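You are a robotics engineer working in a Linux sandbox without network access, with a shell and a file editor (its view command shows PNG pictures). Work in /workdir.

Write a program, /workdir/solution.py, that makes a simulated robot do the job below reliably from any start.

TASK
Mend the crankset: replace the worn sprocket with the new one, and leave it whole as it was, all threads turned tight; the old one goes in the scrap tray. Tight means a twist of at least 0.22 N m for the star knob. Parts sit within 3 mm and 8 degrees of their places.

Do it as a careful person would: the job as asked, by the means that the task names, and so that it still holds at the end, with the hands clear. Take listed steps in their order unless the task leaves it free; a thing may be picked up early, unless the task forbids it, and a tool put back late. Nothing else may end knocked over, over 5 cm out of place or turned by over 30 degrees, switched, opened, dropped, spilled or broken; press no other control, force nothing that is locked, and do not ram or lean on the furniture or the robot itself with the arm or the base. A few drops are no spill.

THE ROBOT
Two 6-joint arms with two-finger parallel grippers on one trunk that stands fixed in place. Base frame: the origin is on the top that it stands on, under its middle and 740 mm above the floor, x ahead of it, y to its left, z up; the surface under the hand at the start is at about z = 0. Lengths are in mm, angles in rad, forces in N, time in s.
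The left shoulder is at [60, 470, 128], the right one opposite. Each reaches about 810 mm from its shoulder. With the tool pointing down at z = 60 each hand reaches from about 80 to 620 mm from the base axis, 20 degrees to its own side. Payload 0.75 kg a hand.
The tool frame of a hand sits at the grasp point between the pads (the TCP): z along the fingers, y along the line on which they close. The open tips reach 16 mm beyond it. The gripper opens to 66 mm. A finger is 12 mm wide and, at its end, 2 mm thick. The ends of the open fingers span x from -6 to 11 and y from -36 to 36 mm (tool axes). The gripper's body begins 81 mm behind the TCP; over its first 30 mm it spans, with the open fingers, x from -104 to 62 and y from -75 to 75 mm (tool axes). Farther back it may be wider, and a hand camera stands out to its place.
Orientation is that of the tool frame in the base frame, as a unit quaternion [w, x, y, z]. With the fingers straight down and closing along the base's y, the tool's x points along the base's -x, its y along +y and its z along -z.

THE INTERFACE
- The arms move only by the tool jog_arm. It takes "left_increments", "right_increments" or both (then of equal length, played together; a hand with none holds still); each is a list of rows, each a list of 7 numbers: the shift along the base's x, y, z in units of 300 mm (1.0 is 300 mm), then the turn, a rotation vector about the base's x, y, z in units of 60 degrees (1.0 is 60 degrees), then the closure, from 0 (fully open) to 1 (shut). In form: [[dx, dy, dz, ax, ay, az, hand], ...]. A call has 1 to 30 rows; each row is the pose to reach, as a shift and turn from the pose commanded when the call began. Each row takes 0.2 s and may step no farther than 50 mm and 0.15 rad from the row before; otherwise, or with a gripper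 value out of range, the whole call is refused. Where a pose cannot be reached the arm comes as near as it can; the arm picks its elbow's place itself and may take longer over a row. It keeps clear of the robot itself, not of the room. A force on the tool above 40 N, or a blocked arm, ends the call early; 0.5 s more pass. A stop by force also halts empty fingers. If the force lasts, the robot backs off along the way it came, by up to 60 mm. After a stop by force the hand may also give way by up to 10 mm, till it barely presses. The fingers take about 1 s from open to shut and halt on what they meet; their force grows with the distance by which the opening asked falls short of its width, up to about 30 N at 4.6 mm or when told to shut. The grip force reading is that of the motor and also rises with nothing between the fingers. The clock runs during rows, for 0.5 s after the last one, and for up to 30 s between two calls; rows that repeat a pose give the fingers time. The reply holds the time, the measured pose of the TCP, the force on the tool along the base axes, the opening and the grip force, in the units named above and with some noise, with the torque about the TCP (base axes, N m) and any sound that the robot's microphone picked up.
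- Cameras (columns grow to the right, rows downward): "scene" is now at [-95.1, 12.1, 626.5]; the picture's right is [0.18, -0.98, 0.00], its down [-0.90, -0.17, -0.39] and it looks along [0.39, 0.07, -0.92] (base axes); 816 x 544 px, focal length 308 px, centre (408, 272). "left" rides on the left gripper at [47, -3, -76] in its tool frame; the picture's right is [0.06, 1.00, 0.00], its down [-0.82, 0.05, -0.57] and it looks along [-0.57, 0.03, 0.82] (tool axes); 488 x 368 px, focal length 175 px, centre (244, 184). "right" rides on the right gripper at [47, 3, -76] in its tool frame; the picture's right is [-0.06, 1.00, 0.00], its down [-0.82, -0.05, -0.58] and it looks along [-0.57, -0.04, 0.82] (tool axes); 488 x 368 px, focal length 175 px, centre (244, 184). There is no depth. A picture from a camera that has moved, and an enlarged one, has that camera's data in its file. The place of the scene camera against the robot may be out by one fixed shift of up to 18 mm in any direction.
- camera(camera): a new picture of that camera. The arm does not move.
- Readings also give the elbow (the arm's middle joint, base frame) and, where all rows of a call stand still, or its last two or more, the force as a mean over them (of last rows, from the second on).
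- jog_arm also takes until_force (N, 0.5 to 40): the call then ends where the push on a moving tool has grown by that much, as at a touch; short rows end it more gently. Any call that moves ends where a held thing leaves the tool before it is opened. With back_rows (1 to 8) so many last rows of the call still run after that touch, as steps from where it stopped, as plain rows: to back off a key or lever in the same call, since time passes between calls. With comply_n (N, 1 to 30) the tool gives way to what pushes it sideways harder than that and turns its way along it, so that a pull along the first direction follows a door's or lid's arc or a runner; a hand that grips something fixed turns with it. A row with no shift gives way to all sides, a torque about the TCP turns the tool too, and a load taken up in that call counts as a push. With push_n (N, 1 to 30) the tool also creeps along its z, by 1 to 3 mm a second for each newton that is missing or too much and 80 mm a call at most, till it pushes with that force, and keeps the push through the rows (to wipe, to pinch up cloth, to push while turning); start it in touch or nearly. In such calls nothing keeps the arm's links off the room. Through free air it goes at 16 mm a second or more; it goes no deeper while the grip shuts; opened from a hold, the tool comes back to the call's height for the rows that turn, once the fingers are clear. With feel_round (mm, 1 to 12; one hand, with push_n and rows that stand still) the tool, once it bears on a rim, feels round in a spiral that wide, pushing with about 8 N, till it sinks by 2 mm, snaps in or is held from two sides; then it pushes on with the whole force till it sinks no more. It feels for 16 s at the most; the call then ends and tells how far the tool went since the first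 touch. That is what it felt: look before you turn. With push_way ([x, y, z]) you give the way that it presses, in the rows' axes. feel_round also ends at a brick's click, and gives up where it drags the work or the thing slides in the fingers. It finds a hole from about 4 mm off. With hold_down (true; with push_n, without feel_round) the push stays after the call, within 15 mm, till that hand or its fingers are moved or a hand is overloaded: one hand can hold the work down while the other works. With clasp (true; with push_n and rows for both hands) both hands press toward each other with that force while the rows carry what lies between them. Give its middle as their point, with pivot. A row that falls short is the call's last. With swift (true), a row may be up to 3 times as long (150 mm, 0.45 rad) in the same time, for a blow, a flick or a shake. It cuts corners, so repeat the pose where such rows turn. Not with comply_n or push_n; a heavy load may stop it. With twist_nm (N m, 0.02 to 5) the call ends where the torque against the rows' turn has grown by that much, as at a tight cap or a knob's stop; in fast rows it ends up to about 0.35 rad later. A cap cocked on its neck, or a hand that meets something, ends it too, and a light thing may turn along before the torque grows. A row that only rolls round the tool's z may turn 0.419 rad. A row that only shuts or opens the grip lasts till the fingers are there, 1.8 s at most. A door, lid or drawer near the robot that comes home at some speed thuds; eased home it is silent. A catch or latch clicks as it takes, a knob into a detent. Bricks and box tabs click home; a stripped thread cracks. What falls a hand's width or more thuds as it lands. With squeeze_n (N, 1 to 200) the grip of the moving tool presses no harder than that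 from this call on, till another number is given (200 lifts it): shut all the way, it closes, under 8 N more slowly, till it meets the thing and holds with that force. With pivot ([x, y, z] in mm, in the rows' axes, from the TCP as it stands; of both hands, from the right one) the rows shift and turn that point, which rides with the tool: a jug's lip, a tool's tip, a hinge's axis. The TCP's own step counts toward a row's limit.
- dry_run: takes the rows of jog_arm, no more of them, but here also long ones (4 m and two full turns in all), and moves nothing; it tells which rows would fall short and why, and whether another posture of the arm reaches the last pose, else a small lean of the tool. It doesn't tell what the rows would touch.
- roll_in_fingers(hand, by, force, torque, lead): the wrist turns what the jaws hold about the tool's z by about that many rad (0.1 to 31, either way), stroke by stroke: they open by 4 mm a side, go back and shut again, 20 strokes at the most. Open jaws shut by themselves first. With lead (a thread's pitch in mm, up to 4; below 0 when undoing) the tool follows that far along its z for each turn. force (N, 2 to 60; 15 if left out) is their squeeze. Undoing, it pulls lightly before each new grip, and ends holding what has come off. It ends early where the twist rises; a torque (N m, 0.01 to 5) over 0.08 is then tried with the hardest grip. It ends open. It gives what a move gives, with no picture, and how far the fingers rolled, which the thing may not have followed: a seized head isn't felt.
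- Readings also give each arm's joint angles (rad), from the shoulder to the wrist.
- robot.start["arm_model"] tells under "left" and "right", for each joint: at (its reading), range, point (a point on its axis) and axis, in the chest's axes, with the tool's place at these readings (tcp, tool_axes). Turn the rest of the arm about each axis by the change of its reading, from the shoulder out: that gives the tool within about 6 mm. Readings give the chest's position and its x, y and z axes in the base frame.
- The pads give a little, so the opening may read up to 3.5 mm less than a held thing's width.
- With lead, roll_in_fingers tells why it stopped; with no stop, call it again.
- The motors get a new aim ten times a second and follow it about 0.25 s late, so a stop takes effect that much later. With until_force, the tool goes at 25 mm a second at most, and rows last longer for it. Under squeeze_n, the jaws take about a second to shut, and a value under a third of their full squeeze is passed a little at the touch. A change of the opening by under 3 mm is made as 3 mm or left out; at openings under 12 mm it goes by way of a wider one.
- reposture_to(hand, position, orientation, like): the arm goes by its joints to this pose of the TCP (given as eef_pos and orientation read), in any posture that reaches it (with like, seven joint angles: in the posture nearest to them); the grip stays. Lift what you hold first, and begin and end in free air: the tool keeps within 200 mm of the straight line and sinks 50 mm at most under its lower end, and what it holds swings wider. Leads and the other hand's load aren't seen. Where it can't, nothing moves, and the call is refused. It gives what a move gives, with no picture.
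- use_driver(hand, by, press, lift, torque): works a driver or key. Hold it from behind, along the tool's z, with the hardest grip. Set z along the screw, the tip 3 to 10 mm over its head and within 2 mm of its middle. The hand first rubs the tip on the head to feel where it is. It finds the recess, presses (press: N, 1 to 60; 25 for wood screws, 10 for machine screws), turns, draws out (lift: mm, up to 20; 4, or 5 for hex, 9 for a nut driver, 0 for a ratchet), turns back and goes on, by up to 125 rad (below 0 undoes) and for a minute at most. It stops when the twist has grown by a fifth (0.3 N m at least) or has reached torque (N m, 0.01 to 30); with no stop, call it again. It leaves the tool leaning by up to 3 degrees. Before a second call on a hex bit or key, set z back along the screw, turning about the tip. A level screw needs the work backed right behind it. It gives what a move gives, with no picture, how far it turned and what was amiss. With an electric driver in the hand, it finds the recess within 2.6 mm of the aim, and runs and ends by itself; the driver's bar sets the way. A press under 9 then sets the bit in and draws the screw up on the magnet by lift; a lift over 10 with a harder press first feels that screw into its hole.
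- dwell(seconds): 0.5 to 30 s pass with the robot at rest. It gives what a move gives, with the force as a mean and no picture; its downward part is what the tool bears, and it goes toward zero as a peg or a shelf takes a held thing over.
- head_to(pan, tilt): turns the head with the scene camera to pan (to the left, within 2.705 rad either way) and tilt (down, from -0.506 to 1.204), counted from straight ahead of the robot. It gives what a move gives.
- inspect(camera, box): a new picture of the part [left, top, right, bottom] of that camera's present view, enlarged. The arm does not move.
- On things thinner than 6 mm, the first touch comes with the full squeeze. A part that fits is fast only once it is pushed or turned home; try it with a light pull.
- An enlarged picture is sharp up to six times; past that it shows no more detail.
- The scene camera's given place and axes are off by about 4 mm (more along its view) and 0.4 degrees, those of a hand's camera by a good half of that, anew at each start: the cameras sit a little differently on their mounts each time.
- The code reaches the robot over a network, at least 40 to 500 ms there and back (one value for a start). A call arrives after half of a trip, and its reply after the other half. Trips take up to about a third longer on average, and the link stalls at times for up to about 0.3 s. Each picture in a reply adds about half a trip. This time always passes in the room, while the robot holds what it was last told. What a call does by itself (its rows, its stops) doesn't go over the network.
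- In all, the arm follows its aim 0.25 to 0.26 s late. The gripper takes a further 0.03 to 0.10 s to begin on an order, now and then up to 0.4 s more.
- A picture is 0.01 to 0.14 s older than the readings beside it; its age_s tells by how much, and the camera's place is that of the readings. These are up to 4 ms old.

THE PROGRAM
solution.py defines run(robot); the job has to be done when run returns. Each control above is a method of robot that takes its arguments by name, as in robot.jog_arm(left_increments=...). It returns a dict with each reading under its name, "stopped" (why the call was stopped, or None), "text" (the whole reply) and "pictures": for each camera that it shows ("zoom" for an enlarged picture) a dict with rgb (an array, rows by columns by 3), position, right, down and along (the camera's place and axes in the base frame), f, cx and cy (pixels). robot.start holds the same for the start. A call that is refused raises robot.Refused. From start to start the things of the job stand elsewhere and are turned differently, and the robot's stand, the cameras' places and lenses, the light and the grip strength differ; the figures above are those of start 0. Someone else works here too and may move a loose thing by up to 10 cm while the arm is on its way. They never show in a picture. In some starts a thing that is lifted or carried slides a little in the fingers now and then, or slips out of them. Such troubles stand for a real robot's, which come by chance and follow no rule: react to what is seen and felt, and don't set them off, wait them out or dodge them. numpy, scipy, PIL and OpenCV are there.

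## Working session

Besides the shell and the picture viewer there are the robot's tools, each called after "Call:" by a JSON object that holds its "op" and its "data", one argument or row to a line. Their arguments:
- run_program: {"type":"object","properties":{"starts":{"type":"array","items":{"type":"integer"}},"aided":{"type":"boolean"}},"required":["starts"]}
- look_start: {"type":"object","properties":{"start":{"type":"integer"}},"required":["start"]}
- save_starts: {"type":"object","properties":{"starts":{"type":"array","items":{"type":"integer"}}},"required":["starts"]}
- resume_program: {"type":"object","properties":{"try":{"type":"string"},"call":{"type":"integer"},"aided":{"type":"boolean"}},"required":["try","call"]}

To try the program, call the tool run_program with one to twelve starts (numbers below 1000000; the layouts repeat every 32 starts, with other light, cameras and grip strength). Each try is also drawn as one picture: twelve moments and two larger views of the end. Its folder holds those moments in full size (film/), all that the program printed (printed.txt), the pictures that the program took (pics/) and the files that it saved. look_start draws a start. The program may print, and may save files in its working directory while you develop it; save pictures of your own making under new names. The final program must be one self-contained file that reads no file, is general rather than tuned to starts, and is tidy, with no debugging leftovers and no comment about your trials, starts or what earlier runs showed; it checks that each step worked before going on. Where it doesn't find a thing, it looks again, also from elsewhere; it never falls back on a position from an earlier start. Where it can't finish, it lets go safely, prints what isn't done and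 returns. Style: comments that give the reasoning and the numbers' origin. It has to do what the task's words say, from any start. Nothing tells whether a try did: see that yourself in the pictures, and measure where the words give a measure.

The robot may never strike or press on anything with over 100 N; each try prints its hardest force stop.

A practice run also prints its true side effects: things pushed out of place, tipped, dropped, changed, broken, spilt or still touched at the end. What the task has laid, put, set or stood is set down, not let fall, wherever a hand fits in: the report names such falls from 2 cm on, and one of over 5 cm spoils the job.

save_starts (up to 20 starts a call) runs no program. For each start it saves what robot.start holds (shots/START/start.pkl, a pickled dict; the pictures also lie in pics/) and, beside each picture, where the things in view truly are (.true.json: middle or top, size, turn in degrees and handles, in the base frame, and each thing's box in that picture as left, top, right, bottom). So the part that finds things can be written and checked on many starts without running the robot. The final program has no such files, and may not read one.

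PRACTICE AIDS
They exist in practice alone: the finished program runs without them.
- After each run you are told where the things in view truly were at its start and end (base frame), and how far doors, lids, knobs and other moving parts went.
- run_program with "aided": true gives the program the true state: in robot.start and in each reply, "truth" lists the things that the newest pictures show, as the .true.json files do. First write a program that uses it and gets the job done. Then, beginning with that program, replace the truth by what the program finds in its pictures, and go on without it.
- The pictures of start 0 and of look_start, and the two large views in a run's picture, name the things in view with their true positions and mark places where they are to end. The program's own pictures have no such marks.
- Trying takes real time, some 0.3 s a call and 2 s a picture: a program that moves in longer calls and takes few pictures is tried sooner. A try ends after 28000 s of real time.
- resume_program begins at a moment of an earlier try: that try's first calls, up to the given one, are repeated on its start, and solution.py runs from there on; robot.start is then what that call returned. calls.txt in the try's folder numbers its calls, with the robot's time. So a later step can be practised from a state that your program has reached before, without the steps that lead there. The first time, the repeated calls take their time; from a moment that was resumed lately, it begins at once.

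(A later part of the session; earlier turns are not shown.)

```bash
cd /workdir; wc -l src/*.py; cat dev/build.sh; cat src/4_arm.py
```

```text
    98 src/1_geometry.py
   320 src/2_shapes.py
   269 src/3_vision.py
   418 src/4_arm.py
   903 src/5_job.py
  2008 total
cd /workdir
if [ "$1" = final ]; then cat src/[1-5]_*.py | grep -v '#DEV' > solution.py; else cat src/[1-5]_*.py dev/wrap.py $1 > solution.py; fi
python3 -c "import ast;ast.parse(open('/workdir/solution.py').read())"; wc -l solution.py
# --------------------------------------------------------------------------------- arm

JOINTS = [0, 1, 3, 4, 5, 6]     # the model lists seven, of which the third is locked
LAST_JOINT = np.eye(6)[5]
WRIST = 200                     # from the TCP back to the wrist's pitch axis, by the arm model
ROLL_LIMIT = 2.85               # of the last joint, 0.2 rad short of its stop
APPROACH = pose([0, 0, -50])    # from this far back the hand's camera sees a whole part
# How far each joint's aim must lead before its friction gives way; refined while working.
FRICTION = np.array([2.5, 13.5, 9.0, 3.5, 6.0, 2.0]) / 1000
# Likely sizes of an arm's errors: six joint offsets, the camera's seat against the fingers
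# (once measured on them), its turn in the mount, and the sag of shoulder and elbow.
ERROR_SIZES = np.r_[0.015, 0.01, 0.01, 0.03, 0.02, 0.06, 0.4, 0.2, 0.5, [0.004] * 3, 0.01, 0.01]


class Lost(Exception):
    """The part is no longer in the fingers."""


class Arm:
    """One arm with its gripper and camera.

    Paths are planned in joint angles, where friction can be allowed for, and are sent as
    the tool poses of these angles. `q` is the reading and `aim` what was last commanded.
    """

    def __init__(self, robot, side):
        self.robot, self.side = robot, side
        model, chest = robot.start["arm_model"][side], np.array(robot.start["chest position"])
        axes = np.array(model["axis"])[JOINTS]
        # The arms are mirror images. Here the last joint of both counts anticlockwise from above.
        self.senses = np.r_[np.ones(5), np.sign(axes[5, 2])]
        self.axes = self.senses[:, None] * axes / norm(axes, axis=1, keepdims=True)
        self.points = np.array(model["point"])[JOINTS] + chest
        self.shoulder = self.points[1]
        self.q_model = self.senses * np.array(model["at"])[JOINTS]
        self.tool = pose(model["tcp"] + chest, nearest_rotation(np.transpose(model["tool_axes"])))
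        self.wide = View(robot.start["pictures"][side])
        self.mount = inv(self.tool) @ self.wide.pose
        self.rest = downward([self.shoulder[0] + 235, self.shoulder[1], 315], 0)
        self.errors = np.zeros(len(ERROR_SIZES))
        self.camera_seat = np.zeros(3)      # as measured on the fingers
        self.trim = np.eye(4)               # what remains of the error at the shaft
        self.calibrated = self.aim_known = False
        self.read(robot.start)
        self.aim = self.q.copy()
        self.closure = 0.0
        # Each joint rests with aim - q within sag +- friction. These two are tracked per joint.
        self.band = np.column_stack([np.zeros(6), FRICTION])
        self.band_doubt = np.array([np.diag([w, 0.4 * w]) ** 2 for w in FRICTION])
        self.part = self.in_hand = None     # what it holds, and that part's pose in the tool frame

    # ------------------------------------------------------------------ kinematics

    def forward(self, q):
        """The tool's nominal pose at these angles, and its Jacobian."""
        T, columns, turns = np.eye(4), [], rotation(self.axes * (q - self.q_model)[:, None])
        for R, axis, point in zip(turns, self.axes, self.points):
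            columns.append((T[:3, :3] @ axis, apply(T, point)))
            T = T @ pose(point - R @ point, R)
        T = T @ self.tool
        axes, points = np.array(columns).transpose(1, 0, 2)
        return T, np.hstack([np.cross(axes, T[:3, 3] - points), axes]).T

    def inverse(self, goal, q):
        for _ in range(30):
            T, J = self.forward(q)
            miss = np.r_[goal[:3, 3] - T[:3, 3], rotvec(goal[:3, :3] @ T[:3, :3].T)]
            step = np.linalg.lstsq(J, miss, rcond=None)[0]
            q = q + step / max(1, abs(step).max() / 0.3)
            if abs(step).max() < 1e-4:
                break
        return q

    def offsets(self, q, errors):
        stretch = (norm((self.forward(q)[0][:3, 3] - self.shoulder)[:2]) - 280) / 300
        return errors[:6] + stretch * np.r_[0, errors[12:14], 0, 0, 0]

    def hand(self, q=None):
        """Where the fingers truly are, as far as is known."""
        q = self.q if q is None else q
        return self.trim @ self.forward(q + self.offsets(q, self.errors))[0]

    def camera(self, q, errors):
        tool = self.forward(q + self.offsets(q, errors))[0]
        return self.trim @ tool @ pose(errors[6:9]) @ self.mount @ pose(axes=rotation(errors[9:12]))

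    def joints_for(self, H, near):
        q = self.inverse(inv(self.trim) @ H, near + self.errors[:6])
        return q - self.offsets(q - self.errors[:6], self.errors)

    def sideways(self, q, xy, point=(0, 0, 0)):
        """Change q so that a point of the hand comes over xy, by the base and wrist joints alone.

        These two follow steps of a tenth of a millimetre; shoulder and elbow stick and jump.
        """
        q = q.copy()
        q[[0, 4]] += np.linalg.solve(self.forward(q)[1][:2, [0, 4]], xy - apply(self.hand(q), point)[:2])
        return q

    def polar(self, H):
        """A hand pose as bearing and distance from the shoulder, height, roll and lean."""
        x, y = H[:2, 3] - self.shoulder[:2]
        bearing, yaw = np.arctan2(y, x), yaw_of(H)
        lean = rotvec(H @ downward((0, 0, 0), yaw).T)
        return np.r_[bearing, np.hypot(x, y), H[2, 3], wrap(yaw - bearing), lean]

    def path(self, A, B, step):
        """Poses from A to B round the shoulder, which never cross the last joint's stop."""
        a, b = self.polar(A), self.polar(B)
        d = b - a
        rows = max(norm([d[0] * max(a[1], b[1]), d[1], d[2]]) / step,
                   abs(d[0] + d[3]) / 0.12, norm(d[4:]) / 0.04, 1)
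        poses = []
        for bearing, distance, z, roll, *lean in np.linspace(a, b, int(np.ceil(rows)) + 1)[1:]:
            xy = self.shoulder[:2] + distance * np.array([np.cos(bearing), np.sin(bearing)])
            poses.append(pose([*xy, z], rotation(lean)) @ downward((0, 0, 0), bearing + roll))
        return poses

    def ceiling(self, xy):
        """The greatest height of the TCP over xy with the hand pointing down. By the arm model
        the wrist gets 606 mm from the shoulder; 14 mm less keeps the elbow bent."""
        distance = norm(np.asarray(xy)[..., :2] - self.shoulder[:2], axis=-1)
        return self.shoulder[2] - WRIST + np.sqrt(np.maximum(592 ** 2 - distance ** 2, 0))

    def over(self, H, z):
        """The upright hand over the approach to H at height z, or as near that as it gets."""
        xy = (H @ APPROACH)[:2, 3]
        return downward([*xy, min(z, self.ceiling(xy))], yaw_of(H))

    def reaches(self, xy, yaw=None, z=100, spare=0.0):
        """A quick test for many upright poses at once, with `spare` rad of roll left over."""
        x, y = np.moveaxis(np.asarray(xy)[..., :2] - self.shoulder[:2], -1, 0)
        within = (np.hypot(x, y) > 105) & (self.ceiling(xy) > z)
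        return within if yaw is None else within & (abs(wrap(yaw - np.arctan2(y, x))) < ROLL_LIMIT - spare)

    def can_take(self, H):
        """The full test of a pose: the wrist well away from its stops and from stretching out,
        and the robot's own word that it stays clear of its body on the way down to it."""
        bearing, _, _, roll, *_ = self.polar(H)
        above = self.joints_for(self.over(H, 220), np.r_[bearing * self.axes[0, 2], 0, 1.8, 0, 1.4, roll])
        q = self.joints_for(raised(H, -5), above)
        if not (abs(q[3]) < 1.15 and 0.4 < q[4] < 2.05 and max(abs(q[5]), abs(roll)) < ROLL_LIMIT):
            return False
        # The arm swings round drawn in, so that the answer does not depend on where it is now.
        drawn_in = self.inverse(self.rest, self.q_model)[1:5]
        stops = [self.aim, *(np.r_[end[0], drawn_in, end[5]] for end in (self.aim, above)), above]
        way = [row for a, b in zip(stops, stops[1:]) for row in np.linspace(a, b, 7)[1:]]
        rows = self.rows([*way, *np.linspace(above, q, 3)])
        falling_short = self.robot.dry_run(**rows)["text"].split("(")[0]    # as in "row 3, 4 (why)"
        return not any(str(len(way) + k) in falling_short for k in (1, 2, 3))

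    def shape(self, gap=None, H=downward(0, 0)):
        """The hand at H, with its load, as upright cylinders (x, y, radius, bottom)."""
        g = (max(self.gap, 66 * (1 - self.closure)) if gap is None else gap) / 2
        finger = [(0, g + 3, 8, 16), (0, g + 8, 13, 2), (-5, g + 14, 20, -18), (-5, g + 30, 26, -40)]
        body = [(0, 0, 40, -55), (45, 0, 22, -62), (-45, 0, 28, -78), (-80, 0, 28, -78)]
        body += [(0, 0, 40, z) for z in (-110, -165, -220)]
        discs = [(H, disc) for disc in body + [(x, s * y, r, z) for x, y, r, z in finger for s in (1, -1)]]
        if self.part:
            discs += [(H @ self.in_hand, disc) for disc in self.part.body[:, :4]]
        cylinders = []
        for T, (x, y, r, z) in discs:
            x, y, z = apply(T, (x, y, z))
            cylinders.append((x, y, r, z - r * np.sin(tilt_of(T))))
        return cylinders

    # --------------------------------------------------------------------- sensing

    def read(self, reply):
        def reading(name):
            return np.array(reply[f"{self.side}_{name}"])
        # The tool's pose is given more finely than the joint angles, which only seed the solution.
        axes = Rotation.from_quat(np.roll(reading("orientation"), -1)).as_matrix()
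        seed = self.senses * reading("joint angles")[JOINTS]
        self.q = self.inverse(pose(reading("eef_pos"), axes), seed)
        self.twist = float(reading("wrist_torque")[2])
        self.gap = float(reading("finger_gap"))
        self.force = reading("wrist_force")  #DEV

    def look(self, points=None, past_load=False):
        """A picture of the hand's camera, enlarged to these points. The fingers are left out,
        and with `past_load` also what they hold."""
        self.wide.pose = self.camera(self.q, self.errors)
        box = None if points is None else self.wide.box_round(points)
        if box is None or box[2] - box[0] > 0.9 * self.wide.size[0]:
            view = View(self.robot.camera(camera=self.side)["pictures"][self.side])
        else:
            view = View(self.robot.inspect(camera=self.side, box=box)["pictures"]["zoom"])
        self.q = self.inverse(view.pose @ inv(self.mount), self.q)
        view.pose = self.camera(self.q, self.errors)
        g = self.gap / 2 - 0.7
        finger = np.array([(7, g, 17), (7, g + 6.5, 17), (17, g + 28, -33), (17, 90, -40),
                           (-28, 90, -50), (-29, g + 7, -50), (-3.5, g, 17)])
        for side in (1, -1):
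            view.cover(apply(self.hand(), finger * [1, side, 1]), convex=False)
        if past_load and self.part:
            view.hide(self.part, self.held())
        dev_look(self, view)  #DEV
        return view

    def held(self):
        """The pose of the part in the fingers."""
        return self.hand() @ self.in_hand

    def placing(self, spot):
        """The hand's pose that puts its part on a spot. With a round part it takes the spot's turn."""
        hand = inv(self.in_hand)
        return spot @ pose(yaw=-yaw_of(hand) * self.part.round) @ hand

    def holds_well(self):
        """The pads cover about 15 mm of a part; after a slide of half that it wants a new grip."""
        return norm(apply(self.in_hand, self.part.grip)) < 8 and np.pi - tilt_of(self.in_hand) < 0.2

    # ---------------------------------------------------------------------- moving

    def rows(self, aims):
        """These joint aims as the argument of a move."""
        start, turn, rows = self.forward(self.aim)[0], np.zeros(3), []
        for T, _ in map(self.forward, aims):
            before, turn = turn, rotvec(T[:3, :3] @ start[:3, :3].T)
            if norm(turn - before) > np.pi:     # past half a turn it has to go on the same way
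                turn *= 1 - 2 * np.pi / norm(turn)
            rows.append([*(T - start)[:3, 3] / 300, *turn * 3 / np.pi, self.closure])
        return {f"{self.side}_increments": np.array(rows).tolist()}

    def send(self, aims):
        """Play these joint aims, with rows put in where a step is too long. Tell if all were played."""
        rows, last = [], self.aim
        for aim in aims:
            step = inv(self.forward(last)[0]) @ self.forward(aim)[0]
            most = 0.4 if np.array_equal(aim[:5], last[:5]) else 0.14
            count = 1 + int(max(norm(step[:3, 3]) / 45, norm(rotvec(step)) / most))
            rows += list(np.linspace(last, aim, count + 1)[1:])
            last = aim
        for call in np.array_split(rows, (len(rows) + 29) // 30):
            reply = self.robot.jog_arm(**self.rows(call))
            self.read(reply)
            self.aim = call[-1]
            # Even a push of 40 N leaves the joints within 0.06 rad of their aims.
            cut_short = reply["stopped"] or "out of reach" in reply["text"] or \
                abs(self.aim - self.q)[:5].max() > 0.12
            if cut_short:
                note("STOPPED", reply["stopped"], [l for l in reply["text"].splitlines() if "out of" in l], self.hand()[:3, 3], (self.aim - self.q) * 1e3)  #DEV
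                self.aim, self.aim_known = self.q.copy(), False
            if self.part and (self.gap < self.part.least - 7 or "left the tool" in reply["text"]):
                raise Lost
            if cut_short:
                return False
        return True

    def follow(self, path, free=True, eagerness=8):
        """Move through these joint angles, each joint's aim leading by its friction."""
        sag, friction = self.band.T
        start = last = self.q
        lead, aims = np.clip(self.aim - self.q - sag, -friction, friction), []
        for q in path:
            lead = np.clip(lead + eagerness * (q - last), -friction, friction)
            aims.append(q + sag + lead)
            last = q
        done = self.send(aims + aims[-1:] * 2)
        if done and free:
            self.learn_band(np.sign(lead) * (abs(lead) >= friction) * (abs(self.q - start) > 0.002))
        return done

    def learn_band(self, directions):
        """A joint that has slid through free air rests at the edge of its band: a Kalman update."""
        for j, way in enumerate(directions):
            lead, (sag, friction), doubt = self.aim[j] - self.q[j], self.band[j], self.band_doubt[j]
            doubt += np.diag([0.08 * FRICTION[j], 0.03 * FRICTION[j]]) ** 2
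            if abs(lead - sag) > friction:
                way = np.sign(lead - sag)
            if way:
                row = np.array([1, way])
                gain = doubt @ row / (row @ doubt @ row + (0.1 * FRICTION[j] + 0.0003) ** 2)
                self.band[j] += gain * np.clip(lead - row @ self.band[j], -FRICTION[j], FRICTION[j])
                self.band[j, 1] = np.clip(self.band[j, 1], 0.2 * FRICTION[j], 2.5 * FRICTION[j])
                doubt -= np.outer(gain, row @ doubt)

    def move(self, *corners, step=25, free=True):
        """Go through these hand poses, at `step` mm a row."""
        here, q, path = self.hand(), self.q, []
        for corner in corners:
            path += path[-1:]               # a pause, or the lagging arm would cut the corner
            for H in self.path(here, corner, step):
                q = self.joints_for(H, q)
                path.append(q)
            here = corner
        return self.follow(path, free)

    def rise(self, by, step=10):
        H = self.hand()
        self.move(at_height(H, self.over(H, H[2, 3] + by)[2, 3]), step=step, free=False)

    def reach(self, H, within=0.8, step=10, free=True):
        """Go to H and correct until the TCP, or the held part's hole, is `within` mm sideways."""
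        point = self.in_hand[:3, 3] if self.part else (0, 0, 0)
        goal = apply(H, point)[:2]
        if norm((H - self.hand())[:3, 3]) > 3 or norm(rotvec(inv(H) @ self.hand())) > 0.02:
            if not self.move(H, step=step, free=free):
                return
        for attempt in range(6):
            change = self.joints_for(H, self.q) - self.q
            # The sticky joints are left alone when nearly right, and more so with each attempt.
            change[abs(change) < (1 + 0.5 * attempt) * np.array([0, 3, 3, 4, 0, 4]) / 1000] = 0
            if norm(apply(self.hand(), point)[:2] - goal) < within and not change[[1, 2, 3, 5]].any():
                break
            change = self.sideways(self.q + change, goal, point) - self.q
            if not self.follow([self.q + change * (abs(change) > 0.0004)], free, eagerness=100):
                break
        note("    reach", attempt, dev_err(self.hand(), H), self.force.round())  #DEV

    def lower(self, H, push=2.5):
        """Sink toward H, never aiming more than `push` mm (about 3 N each) below the hand.
        Tell whether it got there; if not, the hand stays pressing on what stopped it."""
        while True:
            z = self.hand()[2, 3]
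            if z < H[2, 3] + 1.5:
                return True
            step = min(push, z - H[2, 3] + 0.5)
            self.move(at_height(H, z - step), step=3, free=False)
            note("    lower", round(step, 1), dev_err(self.hand(), H), self.force.round())  #DEV
            if z - self.hand()[2, 3] < 0.3 * step:
                return False

    def roll(self, angle, rate=0.3):
        """Turn the last joint alone, anticlockwise seen from above, at `rate` rad a row."""
        turns = np.linspace(0, angle, int(np.ceil(abs(angle) / rate)) + 1)[1:]
        return self.send([self.aim + t * LAST_JOINT for t in [*turns, angle]])

    def open(self, gap):
        self.part, self.closure = None, max(0.0, 1 - gap / 66)
        self.send([self.aim])

    def shut(self):
        self.closure = 1.0
        self.send([self.aim] * 2)

    # ----------------------------------------------------------------- calibration

    def find_aim(self):
        """Find the commanded pose, which rows count from but no reading tells. Needs free air.

        A fading shake leaves every joint in the middle of its friction band. Of the lean that
        then remains, the part that turns with the hand is an error of `aim`; the rest is sag.
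        """
        swing = np.array([8, 25, 18, 12, 16, 8]) / 1000
        middle = np.clip(self.q[5], 1 - ROLL_LIMIT, ROLL_LIMIT - 1)
        system, leans = [], []
        for roll in (middle - 1, middle + 1):
            self.roll(roll - self.aim[5])
            self.send([self.aim + swing * (-1) ** k * (1 - k / 13) for k in range(14) for _ in range(2)])
            commanded = self.forward(self.aim)[0][:3, :3]
            system.append(np.hstack([commanded[:2, :2], np.eye(2)]))
            leans += list(rotvec(self.forward(self.q)[0][:3, :3] @ commanded.T)[:2])
        error = np.r_[np.linalg.solve(np.vstack(system), leans)[:2], 0]
        self.aim = self.inverse(self.forward(self.aim)[0] @ pose(axes=rotation(error)), self.aim)
        self.band[:, 0] = self.aim - self.q
        self.aim_known = True
        note("aim", error * 1e3, self.band.T * 1e3)  #DEV

    def seat_camera(self):
        """Measure the camera's place against the fingertips that it sees."""
        tips = finger_outline(self.gap)
        view = self.look(apply(self.hand(), np.vstack([1.2 * tips[:, :3] + [x, 0, 0] for x in (-10, 10)])))
        view.pose, view.open[3:-3, 3:-3] = self.mount, 1
        T = search(view, lambda eye: tips, [np.eye(4)], 6)
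        T, quality = refine(view, lambda eye: tips, T, [5, 5, 5, 0.001, 0.001, 0.001], widest=6)
        note("seat", -T[:3, 3], quality)  #DEV
        if quality > 0.5:
            self.errors[6:9] = self.camera_seat = -T[:3, 3]

    def calibrate(self, sightings, guess, size):
        """Fit the arm's errors to sightings (quality, q, pose in the camera's frame) of a thing
        of about that size which lies level on the bench. Give its pose and the misfit left."""
        expected = np.r_[np.zeros(6), self.camera_seat, np.zeros(9)]
        sizes = np.r_[ERROR_SIZES, 15, 15, 1, 1.8 / size]
        middle = pose([0, 0, 0.65 * size])

        def thing(x):
            return pose(x[14:17]) @ guess @ pose(yaw=x[17])

        def misses(x):
            rows = []
            for _, q, seen in sightings:    # their own scatter is 0.25 mm
                miss = inv(thing(x) @ middle) @ self.camera(q, x) @ seen @ middle
                rows += [miss[:3, 3] / 0.25, size * rotvec(miss) / 0.25]
            return np.concatenate(rows + [(x - expected) / sizes])
        x = np.r_[self.errors, np.zeros(4)]
        x = least_squares(misses, x, x_scale=sizes, loss="soft_l1", f_scale=2).x
        self.errors = x[:14]
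        note("calib", np.degrees(x[:6]), x[6:9], thing(x)[:3, 3], np.degrees(yaw_of(thing(x))).round(1), "rms", round(norm(misses(x)[:-18]) / np.sqrt(6 * len(sightings) + 1), 2))  #DEV
        return thing(x), 0.25 * norm(misses(x)[:-18]) / np.sqrt(max(6 * len(sightings), 1))


class Room:
    """The heights of all that stands on the bench, to keep the hands clear of it."""

    def __init__(self, cylinders, card):
        heights = np.where(card, 270.0, 0.0)
        heights[-1] = 700                   # a wall may stand just beyond the map's far edge
        for x, y, r, top in sorted(cylinders, key=lambda c: c[3]):
            row, column = cell_of((x, y))
            cv2.circle(heights, (int(column), int(row)), int(round(r / CELL)), round(top), -1)
        self.levels = np.unique(heights)[:-1]
        self.heights = heights  #DEV
        self.distances = np.array([distance_to(heights > level) for level in self.levels])

    def clearance(self, shape, xy=0, yaw=0, z=0):
        """Least sideways gap between a hand's cylinders and all that comes within 6 mm under them."""
        ahead = np.stack([np.cos(yaw), np.sin(yaw)], -1)
        least = np.inf
        for x, y, r, bottom in shape:
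            level = np.searchsorted(self.levels, np.clip(z + bottom - 6, 0, 600), side="right") - 1
            centre = xy + x * ahead + y * ahead[..., ::-1] * [-1, 1]
            least = np.minimum(least, self.distances[(level, *cell_of(centre))] - r)
        return least
```

```bash
cd /workdir; sed -n 1,470p src/5_job.py
```

```text
# ------------------------------------------------------------------------------- bench

GOOD = 0.52                     # a fit is believed if more than about half its edge points match
PROPPED = 0.07                  # a part that leans more than this does not lie flat on the bench


class Cramped(Exception):
    """A part has come to lie where another is in the hand's way. Its arguments are these two."""


class Bench:
    """Where the things are, how they are found, and how the hands get about among them."""

    def __init__(self, robot):
        self.robot = robot
        self.parts = make_parts()
        self.knob, self.crank, self.spacer, self.worn, self.new, self.tray = self.parts
        self.arms = [Arm(robot, side) for side in ("left", "right")]
        self.main, self.helper = self.arms  # the arm at the crankset, and the other one
        self.stand = None                   # the pose of the stand, which is screwed to the bench
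        self.scene = None                   # the latest picture of the scene camera
        self.scene_shift = np.zeros(3)      # of that camera against the main arm
        # Maps of the empty bench, of the floor that shows beyond it, and of the instruction card.
        self.bare, self.floor, self.card = np.zeros((3, *GRID.shape[:2]), bool)
        self.tubs = []                      # the grease tub as an obstacle, if it is in view
        self.freed = []                     # pairs of a part and one that has had to make way for it

    def stack(self):
        return [part for part in self.parts if part.place == "shaft"]

    def seated(self, part):
        part.place, part.pose = "shaft", raised(self.stand, part.seat)

    def other(self, arm):
        return self.helper if arm is self.main else self.main

    # -------------------------------------------------------------- finding things

    def look_at_scene(self, points=None):
        if points is None:
            view = self.scene = View(self.robot.camera(camera="scene")["pictures"]["scene"])
        else:
            box = self.scene.box_round(points)
            view = View(self.robot.inspect(camera="scene", box=box)["pictures"]["zoom"])
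        view.pose[:3, 3] += self.scene_shift
        dev_look(None, view)  #DEV
        return view

    def find_crankset(self):
        """A red knob over a rusty disc, with an orange handle 100 mm off, that fits the outline."""
        stack = [self.worn, self.spacer, self.crank, self.knob]

        def outline(eye):
            crank, knob = [part.outline(eye - [0, 0, part.seat]) + [0, 0, part.seat, 0, 0, 0]
                           for part in (self.crank, self.knob)]
            return np.vstack([stand_outline(stack)(eye), crank[crank[:, 0] > 30], knob[::2]])
        for pan in (0.0, 0.4, -0.4):
            self.robot.head_to(pan=pan, tilt=1.2)
            scene = self.look_at_scene()
            knobs, handles, discs = [TopView(scene, part.seat + part.colour[2][2]).patches(*part.colour[:2])
                                     for part in (self.knob, self.crank, self.worn)]
            trios = [(norm(k - d) + abs(norm(h - d) - 100), *(k + d) / 2, *(h - d))
                     for k in knobs for h in handles for d in discs]
            for _, x, y, dx, dy in sorted(trios)[:2]:
                guess = pose([x, y, 0], yaw=np.arctan2(dy, dx))
                view = self.look_at_scene(around(guess, 100, 130))
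                T = search(view, outline, self.crank.turns(guess, 0.6), 30)
                T, quality = refine(view, outline, T, [20, 20, 20, 0.005, 0.005, 0.1], level(T), widest=16)
                note("crankset", T[:3, 3], np.degrees(yaw_of(T)).round(1), round(quality, 2))  #DEV
                if quality > GOOD:
                    self.scene_shift[2] -= T[2, 3]
                    self.stand = level(T)
                    for part in stack:
                        self.seated(part)
                    return
        raise GiveUp("the crankset was not found")

    def spot(self, part, view, enlarge):
        """Look for a loose part: by its colour, then by its outline in an enlargement.
        One that has slipped may lie in any posture, also on the mounted sprocket's disc."""
        colour, radius, patch = part.upright.colour
        if part is self.tray:
            found = TopView(view, patch[2]).red_rectangle((158, 168))   # its walls add to its size
            part.pose = part.pose if found is None else found
            return
        allowed = ~(self.card | self.floor)
        if part.pose is not None:           # it may have been moved or knocked, but not far
            allowed &= norm(GRID - apply(part.pose, part.colour[2])[:2], axis=2) < 200
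        for other in self.parts:
            if other is not part and other.pose is not None and other.colour[0] == colour:
                offset = GRID - view.in_line(apply(other.pose, other.colour[2]), patch[2])[:2]
                allowed &= abs(offset @ other.pose[:2, :2]).max(2) > 1.2 * other.colour[1]
        places = [np.r_[xy, patch[2]] for xy in TopView(view, patch[2]).patches(colour, radius, allowed)]
        closeups, fits = {}, [(0, part.posture, part.pose)]

        def consider(posture, T, quality, lying):
            off_level = abs((T - lying)[2, 3])  # a wrong posture tends to fit only at a wrong height
            note("spot", part.name, round(np.degrees(tilt_of(lying @ posture.frame))), T[:3, 3], np.degrees(yaw_of(T)).round(), round(quality, 2))  #DEV
            if quality > GOOD and off_level < 15:
                fits.append((quality - 0.015 * off_level, posture, lying))
        postures = sorted(part.postures, key=lambda posture: posture is not part.posture)
        for part.posture, (k, place), ground in product(postures, enumerate(places), (DISC, 0)):
            x, y, z = part.colour[2]
            foot = at_height(pose(view.in_line(place, ground + z)), ground)
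            if ground and not (self.stack() and 25 < apart(foot, self.stand) < 55):
                continue
            if (k, ground) not in closeups:
                middle = level(pose(view.in_line(place, 10)))
                closeups[k, ground] = enlarge(around(middle, radius + patch[0] + 25, 30))
                # Their edges would mislead: a piece of the handle looks like the spacer on its side.
                for other in [] if ground or part is self.crank else {*self.stack(), self.crank}:
                    if other.pose is not None:
                        closeups[k, ground].hide(other, other.pose)
            closeup = closeups[k, ground]
            T = search(closeup, part.outline, [T @ pose([-x, -y, 0]) for T in part.turns(foot)], 20)
            T, quality = refine(closeup, part.outline, T, [20, 20, 5, 0.01, 0.01, 0.1], level(T, ground))
            consider(part.posture, T, quality, level(T, ground))
            if 0.25 < quality < 0.7 and part in (self.worn, self.new):
                T, match = fit_propped(closeup, part, T)
                if match > quality + 0.15 and tilt_of(T) > PROPPED:
                    consider(part.posture, T, match, at_height(T, 52 * np.sin(tilt_of(T))))
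            elif quality < 0.65 and part is self.crank:
                posture, T, match = fit_tumbled(closeup, part, place)
                if tilt_of(posture.frame) > PROPPED:
                    consider(posture, T, match, level(T))
            if fits[-1][0] > 0.75:
                break
        _, part.posture, part.pose = max(fits, key=lambda fit: fit[0])

    def still_there(self, part, view):
        colour, radius, patch = part.colour
        x, y, z = apply(part.pose, patch)
        return any(norm(found - [x, y]) < 15
                   for found in TopView(view, z).patches(colour, radius, ~self.card))

    def survey(self):
        """With the arms out of the way, note the bare bench and any part that has been moved."""
        for arm in self.arms:
            self.withdraw(arm)
        scene = self.look_at_scene()
        for part in self.parts:
            if part.place == "bench":
                if part.pose is None or part is self.tray or not self.still_there(part, scene):
                    self.spot(part, scene, self.look_at_scene)
        if self.new.pose is not None and not self.card.any():
            # The steel of the stand and of the new sprocket may gleam as white as the card.
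            steel = [norm(GRID - T[:2, 3], axis=2) < r for T, r in ((self.stand, 100), (self.new.pose, 65))]
            self.card = TopView(scene, 0).white_sheets(np.any(steel, axis=0))
        # Only the grease tub, 86 mm wide and 60 high, shows yellow over more than the handle's width.
        lid = distance_to(TopView(scene, 60).likeness("yellow") == 0) > 30
        if lid.any():
            self.tubs = [(*GRID[lid].mean(0), 52, 60)]
        bench = TopView(scene, 0, blur=1.5)
        self.bare = bench.bare()
        self.floor = beyond(self.bare) & bench.seen

    def find(self, part):
        """Find a part anew: with the scene camera, then with the hand's from several sides."""
        part.place, part.pose = "bench", None
        self.survey()
        if part.pose is None:
            for pan in (0.5, -0.5, 0.0):
                self.robot.head_to(pan=pan, tilt=1.2)
                if part.pose is None:
                    self.spot(part, self.look_at_scene(), self.look_at_scene)
        arm = self.main
        for yaw in np.arange(6) * np.pi / 3:
            H = self.stand @ pose(yaw=yaw) @ downward([60, 0, 230], 0)
            if part.pose is None and arm.reaches(H[:2, 3], yaw_of(H), 230):
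                if self.room().clearance(arm.shape(66), H[:2, 3], yaw_of(H), 230) > 10:
                    arm.open(66)
                    self.travel(arm, H)
                    self.spot(part, arm.look(), arm.look)
        if part.pose is None:
            raise GiveUp(f"the {part.name} was not found lying where it can be taken")

    def locate(self, arm, part):
        """Measure a part on the bench from close above, where the arm's own error cancels."""
        view = arm.look(part.surroundings(part.pose, 20))
        fallen, propped = part.posture is not part.upright, tilt_of(part.pose) > PROPPED
        lean, fits = 0.1 if fallen or propped else 0.015, []
        turns = part.turns(part.pose, np.pi if part.period < np.pi else 0.4)
        for guesses in (turns, [part.pose], [raised(part.pose, 18)]):   # the last lies on other parts
            T = search(view, part.outline, guesses, 20)
            fits.append(refine(view, part.outline, T, [20, 20, 3, lean, lean, 0.1],
                               at_height(T, guesses[0][2, 3]), part.grip, 16 if fallen else 8))
            T, quality = max(fits, key=lambda fit: fit[1])
            if len(fits) > 1 and quality > 0.7:
                break
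        note("  locate", part.name, T[:3, 3], dev_err(T, part.pose), round(quality, 2), dev_true(part))  #DEV
        if quality < (0.68 if fallen else GOOD):    # the upright knob shares 0.6 of its upturned outline
            return False
        part.posture, part.pose = (part.posture, T) if propped else part.settle(T)
        return True

    def find_on_shaft(self, part):
        """Look for a part at any height on the shaft, from over it; tell whether it is there."""
        arm, heights, fits = self.main, np.arange(part.seat, STUD_TOP, 8), []
        self.travel(arm, self.stand @ downward([part.grip[0], 0, 168], 0))
        view = arm.look(np.vstack([part.surroundings(raised(self.stand, z), 8) for z in heights]))
        for z in heights:
            guess, outline = raised(self.stand, z), outline_on_shaft(part, z)
            T = search(view, outline, part.turns(guess, np.pi / 2 if z > SHOULDER - 8 else 0.1), 5)
            # A part that sticks part way is canted, and so is the crank by its handle's weight.
            lean = 0.1 if part is self.crank or z > part.seat else 0.02
            fits.append(refine(view, outline, T, [2, 2, 6, lean, lean, 1], guess))
        T, quality = max(fits, key=lambda fit: fit[1] * (apart(fit[0], self.stand) < 5))
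        note("  shaft", part.name, dev_err(T, raised(self.stand, part.seat)), round(quality, 2), dev_true(part))  #DEV
        if quality > 0.6 and apart(T, self.stand) < 5:      # the part below it has some edges in common
            part.place, part.pose = "shaft", T
            return True
        return False

    def measure_grip(self, arm):
        """Measure how the part sits in the fingers, for it may have slid; tell if that worked."""
        part, guess = arm.part, arm.held()
        view = arm.look(np.vstack([part.surroundings(raised(guess, z), 9) for z in (0, -10)]))
        guesses = part.turns(guess, np.pi if part is self.knob else 0.1)
        if part is self.crank:              # it may tip between the pads
            guesses = [arm.hand() @ leaning(a) @ arm.in_hand for a in np.linspace(-0.32, 0.32, 17)]
        outline = outline_on_shaft(part, guess[2, 3]) if apart(guess, self.stand) < 5 else part.outline
        lean = 0.01 if part in (self.knob, self.spacer) else 0.1
        for slid in (0, 8, 16):
            T = search(view, outline, [raised(T, -slid) for T in guesses], 8)
            T, quality = refine(view, outline, T, [3, 3, 3, lean, lean, 1], raised(guess, -slid),
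                                part.grip * [1, 1, 0.6])
            note("  grip", part.name, dev_err(T, guess), (inv(arm.hand()) @ T)[:3, 3], round(quality, 2), arm.gap, dev_true(part))  #DEV
            if quality > GOOD:
                arm.in_hand = inv(arm.hand()) @ T
                return True
        return False

    def sight_stand(self, arm):
        """Trim away what error the arm has here, by the stand as it now shows."""
        view = arm.look(apply(self.stand, rectangle(58, 78, 8, 2, 0)[:, :3]), past_load=True)
        outline = stand_outline(self.stack())
        fits = [refine(view, outline, T, [1, 1, 1, 0.005, 0.005, 0.005], self.stand, (0, 0, 130), 10)
                for T in (self.stand, search(view, outline, [self.stand], 8))]
        T, quality = fits[1] if fits[1][1] > fits[0][1] + 0.05 else fits[0]
        note("  stand", dev_err(T @ pose([0, 0, 104]), self.stand @ pose([0, 0, 104])), round(quality, 2))  #DEV
        if quality > GOOD:
            arm.trim = self.stand @ inv(T) @ arm.trim

    def calibrate(self, arm, outline, thing, size, above):
        """Calibrate an arm on a thing from poses round `above`, and give the thing's pose."""
        rise = min(60, arm.ceiling(above[:2, 3]) - above[2, 3] - 20)
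        inward = (arm.shoulder - above[:3, 3]) * [1, 1, 0]
        inward *= 30 / norm(inward)
        arm.open(66)
        self.travel(arm, raised(above, rise))
        arm.find_aim()
        sightings, guess, misfit = [], thing, 0
        for shift, yaw in (((0, 0, rise), 0), ((0, 0, 15), 0.7), (inward + [0, 0, 25], -0.7), (0, 0)):
            place, yaws = above[:3, 3] + shift, yaw_of(above) + np.linspace(yaw, 0, 5)
            clear = self.room().clearance(arm.shape(), place[:2], yaws, place[2] + 10) > 8
            arm.move(downward(place, [*yaws[clear & arm.reaches(place, yaws, 0)], yaws[-1]][0]))
            if not arm.camera_seat.any():
                arm.seat_camera()
            view = arm.look(around(thing, 105, 0))
            # Until the first sighting the hand may lean about its wrist by 6 degrees and more.
            wrist = raised(arm.hand(), WRIST)[:3, 3]
            guesses = [thing] if sightings else [
                pose(wrist, rotation([a, b, 0])) @ pose(-wrist) @ thing @ pose(yaw=c)
                for a in (0, -0.07, 0.07) for b in (0, -0.07, 0.07) for c in np.linspace(-0.15, 0.15, 7)]
            T, quality = refine(view, outline, search(view, outline, guesses, 30),
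                                [20, 20, 20, 0.1, 0.1, 0.1], widest=10)
            note("sighting", round(quality, 2))  #DEV
            if quality > GOOD:
                sightings.append((quality, arm.q, inv(view.pose) @ T))
                thing, misfit = arm.calibrate(sightings, guess, size)
                if misfit > 1:              # mm; they disagree, so the poorest fit was a wrong one
                    sightings = sorted(sightings, key=lambda sighting: sighting[0])[1:]
                    thing, misfit = arm.calibrate(sightings, guess, size)
        arm.calibrated = len(sightings) >= 3 and misfit <= 1
        return thing

    # -------------------------------------------------------------------- planning

    def room(self, without=None, planned=()):
        """The obstacles, with parts at `planned` poses as well. Of the part `without` only that
        counts which stands beside the fingers that take it, and well above them."""
        # The trunk is a pole that leans backward from its foot; the arms have feet of their own.
        cylinders = [(0, 0, 56, 12), (0, 0, 34, 230)] + [(x, 0, 34, 700) for x in (-40, -80, -120, -160)]
        for x, y, _ in (arm.shoulder for arm in self.arms):
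            cylinders += [(x, y, 105, 30), (x, y, 65, 200), (x - 140, y, 60, 90)]
        bodies = [(self.stand, [(x, y, 30, 0, 11) for x in (-28, 0, 28) for y in (-48, -16, 16, 48)]),
                  (self.stand, [(0, 0, 48, 0, 36), (0, 0, 9, 0, STUD_TOP)])]
        for part in self.parts:
            if part.place != "hand" and part.pose is not None:
                x, y, z = (part.body[:, [0, 1, 4]] - part.grip).T
                tall = (z > 30) & (np.hypot(x, y) > 25)
                bodies.append((part.pose, part.body[tall] if part is without else part.body))
        bodies += [(T, part.upright.body) for part, T in planned]
        for T, body in bodies:
            for x, y, r, _, top in body:
                x, y, top = apply(T, (x, y, top))
                cylinders.append((x, y, r, top))
        return Room(cylinders + self.tubs, self.card)

    def travel(self, arm, goal):
        """Go up, across and down to a hand pose, as low as keeps clear of everything."""
        room, shape = self.room(), arm.shape()

        def clearance(poses):
            places = np.array([H[:3, 3] for H in poses])
            yaws = np.array([yaw_of(H) for H in poses])
            return room.clearance(shape, places[:, :2], yaws, places[:, 2] - 5).min()
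        for higher in (0, 60):
            start, ways = arm.hand(), []
            # A detour close by the shoulder leads round the card, which stands farther out.
            bearing = -1.25 * np.sign(arm.shoulder[1])
            roll = (arm.polar(start)[3] + arm.polar(goal)[3]) / 2
            detour = pose(arm.shoulder, yaw=bearing) @ downward([230, 0, 0], roll)
            # An end may lie close to the card or the pole. The way need not be clearer than that,
            # but if that leaves no margin at all it has to pass over everything else.
            enough = min(12, clearance([arm.over(H, max(H[2, 3], 200)) for H in (start, goal)]) - 4)
            lowest = max(start[2, 3], goal[2, 3], 200 * (enough < 3)) + higher
            for z in np.arange(lowest, max(lowest, 325) + 1, 12):
                for stops in ([start, goal], [start, detour, goal]):
                    corners = [arm.over(H, z) for H in stops]
                    poses = [H for a, b in zip(corners, corners[1:]) for H in arm.path(a, b, 12)]
                    ways.append((min(clearance(poses), enough), corners))
                if max(way[0] for way in ways) >= enough:
                    break
            corners = max(ways, key=lambda way: way[0])[1]
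            note("  travel", goal[:3, 3].round(), np.degrees(yaw_of(goal)).round(), "z", corners[0][2, 3].round(), len(corners), round(max(way[0] for way in ways)), round(enough))  #DEV
            if arm.move(*corners, goal):
                return
        raise GiveUp(f"the {arm.side} arm's way is blocked")

    def withdraw(self, arm):
        """Take the hand back in front of its shoulder, where it hides nothing."""
        if apart(arm.hand(), arm.rest) > 120 or arm.hand()[2, 3] < 250:
            roll = np.clip(arm.polar(arm.hand())[3], -ROLL_LIMIT, ROLL_LIMIT)
            self.travel(arm, downward(arm.rest[:3, 3], roll))
        if arm.calibrated and not arm.aim_known and not arm.part:
            arm.find_aim()

    def step_aside(self, arm):
        """A part may have lain partly under the crank: draw it clear before it is lifted higher."""
        H, shifts = arm.hand(), np.mgrid[-42:43:6, -42:43:6].reshape(2, -1).T
        clear = self.room().clearance(arm.shape(H=H), shifts)
        shift = shifts[(np.minimum(clear, 6) - 0.1 * norm(shifts, axis=1)).argmax()]
        if shift.any():
            note("ASIDE", shift, clear[len(clear) // 2].round())  #DEV
            arm.move(pose([*shift, 0]) @ H, step=8)

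    def crowding(self, part):
        """The parts that may be in the hand's way at this one and can be moved, the nearest first."""
        def gap(other):                     # over its first 70 mm, the hand widens as much as it rises
            tops = apply(other.pose, other.body[:, [0, 1, 4]])
            distances = norm((tops - apply(part.pose, part.grip))[:, :2], axis=1)
            return min(distances - other.body[:, 2] - np.minimum(tops[:, 2], 70))
        movable = [other for other in self.parts if other not in (part, self.tray) and other.pose is not None
                   and (other.place == "bench" or other is self.crank)]
        return sorted((other for other in movable if gap(other) < 40), key=gap)

    def hold_for(self, arm, part):
        """The roomiest hold on a part on the bench that the arm can take, or None."""
        room, grip = self.room(without=part), part.pose @ pose(part.grip)

        def clearance(hold):
            H, gap = grip @ hold.hand, part.width + 20
            return room.clearance(arm.shape(gap, H) + arm.shape(gap, H @ APPROACH))

        def cost(hold):
            clear, turn = clearance(hold), abs(wrap(yaw_of(grip @ hold.hand) - yaw_of(arm.hand())))
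            return hold.cost - min(clear, 20) + 4 * max(6 - clear, 0) + 2 * turn * part.round

        def possible(hold):
            # A little overlap is worth a try, as the cylinders are stouter than what they stand for.
            H = grip @ hold.hand
            return clearance(hold) > -10 and arm.can_take(H) and arm.can_take(H @ APPROACH)
        hold = next(filter(possible, sorted(part.holds, key=cost)), None)
        if not hold or clearance(hold) < 2:
            for other in self.crowding(part):
                if {part, other} not in self.freed:
                    raise Cramped(part, other)
        note("  grasp", *(("ODD" if hold.then else "", round(np.degrees(np.pi - tilt_of(grip @ hold.hand))), round(hold.cost), "room", clearance(hold).round()) if hold else ("ODD NONE 0 0",)))  #DEV
        return hold

    def parking_spot(self, part):
        """A spot for a part off the shaft. The larger ones that are still to come choose first."""
        planned = []
        for other in (self.worn, self.crank, self.knob, self.spacer):
            if other is part or other.place == "shaft":
                planned.append((other, self.free_spot(self.main, other, other is self.worn, planned)))
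        return dict(planned)[part]

    def free_spot(self, arm, part, between=False, planned=()):
        """A pose for the part on bare bench, with room for the hand as it holds it now and as it
        will take it again. With `between`, both arms should reach it; without, that space is left free."""
        rebuilt = [(other, raised(self.stand, other.seat)) for other in (self.new, self.crank, self.knob)]
        room = self.room(part, [*rebuilt, *planned])
        xy = GRID[::3, ::3].reshape(-1, 2)
        xy = xy[arm.reaches(xy, z=140) & self.bare[cell_of(xy)] & (abs(xy[:, 1]) < abs(arm.shoulder[1]))]
        xy, yaws = xy[:, None], np.arange(12) * np.pi / 6
        under_grip = pose(part.grip * [-1, -1, 0])
        now = arm.placing(under_grip) if arm.part else raised(part.holds[0].hand, part.grip[2])
        again = min(part.holds, key=lambda hold: hold.cost + 2 * abs(wrap(yaw_of(hold.hand) - yaw_of(now))))
        hands = [now, raised(again.hand, part.grip[2])]
        load = [(x - part.grip[0], y, r, 0) for x, y, r, _, _ in part.body]
        gap = room.clearance(sum((arm.shape(part.width + 20, H) for H in hands), load), xy, yaws)
        margin, edge = [Room([], area).clearance(load, xy, yaws) for area in (~self.bare, beyond(self.bare))]
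        least = np.minimum(gap, margin + 4)
        # Clearance counts most; then a short way, and keeping off the bench's edge and the arm's foot.
        score = 4 * np.minimum(least, 12) + np.minimum(least, 28) - 3 * abs(wrap(yaws - yaw_of(self.stand)))
        stretch = norm(xy - arm.shoulder[:2], axis=2)
        score -= 0.1 * norm(xy - self.stand[:2, 3], axis=2) + 0.3 * np.maximum(245 - stretch, 0)
        if part not in (self.worn, self.new):       # these two are flat, the others may roll
            score -= 0.003 * np.maximum(120 - edge, 0) ** 2
        for other in self.parts:
            if {part, other} in self.freed and other.pose is not None:      # once too close is enough
                score -= 0.3 * np.maximum(180 - norm(xy - other.pose[:2, 3], axis=2), 0)
        shared = self.other(arm).reaches(xy, z=150)
        score += 45 * shared if between else -0.2 * np.maximum(150 - abs(xy[..., 1]), 0)
        reached = [arm.reaches(xy, yaws + yaw_of(H), spare=0.3) for H in hands]
        usable = (least >= 2) & np.all(reached, axis=0)
        while usable.any():
            i, j = np.unravel_index(np.where(usable, score, -np.inf).argmax(), score.shape)
            place = pose([*xy[i, 0], 0], yaw=yaws[j])
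            if all(arm.can_take(place @ H) for H in hands):
                note("spot for", part.name, xy[i, 0], np.degrees(yaws[j]).round(), gap[i, j].round(), margin[i, j].round(), 'edge', edge[i, j].round())  #DEV
                return place @ under_grip
            usable[norm(xy - xy[i], axis=2)[:, 0] < 35, j] = False
        raise GiveUp(f"there is no room on the bench for the {part.name}")


# --------------------------------------------------------------------------------- job

STROKE = 2 * np.pi / 3      # one turn of the wrist on the knob: two of its six lobes
STROKES = 18                # the knob has 7.5 mm of the stud's thread in it when tight
SEATED = 6.5                # a part stuck on the shoulder is 15 mm high or more, the loose crank up to 4
KNOB_OPENING = 54.0         # 5 mm a side clear of the knob's lobes
TIGHT = 0.38                # the 0.22 N m asked, plus five times the noise of the twist reading


class Job(Bench):
    """The handling of the parts, and the order of the work."""

    def __init__(self, robot):
        super().__init__(robot)
        self.engaged = STROKES              # how many strokes the knob is into its thread
        self.tightened = False              # whether it has been turned tight on its seat again
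        self.steps = [(self.remove, part) for part in (self.knob, self.crank, self.spacer, self.worn)]
        self.steps += [(self.fit, part) for part in (self.new, self.spacer, self.crank, self.knob)]
        self.steps += [(self.scrap, self.worn)]

    # --------------------------------------------------------- to and from the bench

    def grasp(self, arm, part):
        """Shut the fingers; tell whether they hold something of the part's width."""
        arm.shut()
        note("  shut", part.name, arm.gap, arm.force.round())  #DEV
        if not part.fills(arm.gap):
            return False
        arm.part, arm.in_hand, part.place = part, inv(arm.hand()) @ part.pose, "hand"
        arm.in_hand[1, 3] -= apply(arm.in_hand, part.grip)[1]       # the fingers centre it
        return True

    def release(self, arm, place):
        part = arm.part
        arm.move(arm.hand(), free=False)    # ease off first, or the hand springs down
        part.place, part.pose = place, arm.held()
        arm.open(part.width + 16)
        arm.rise(45)

    def pick_up(self, arm, part, alone=False):
        """Take a part from the bench. If the arm cannot get at it, the other one first lays it
        nearer; or with `alone`, the hand stays empty."""
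```

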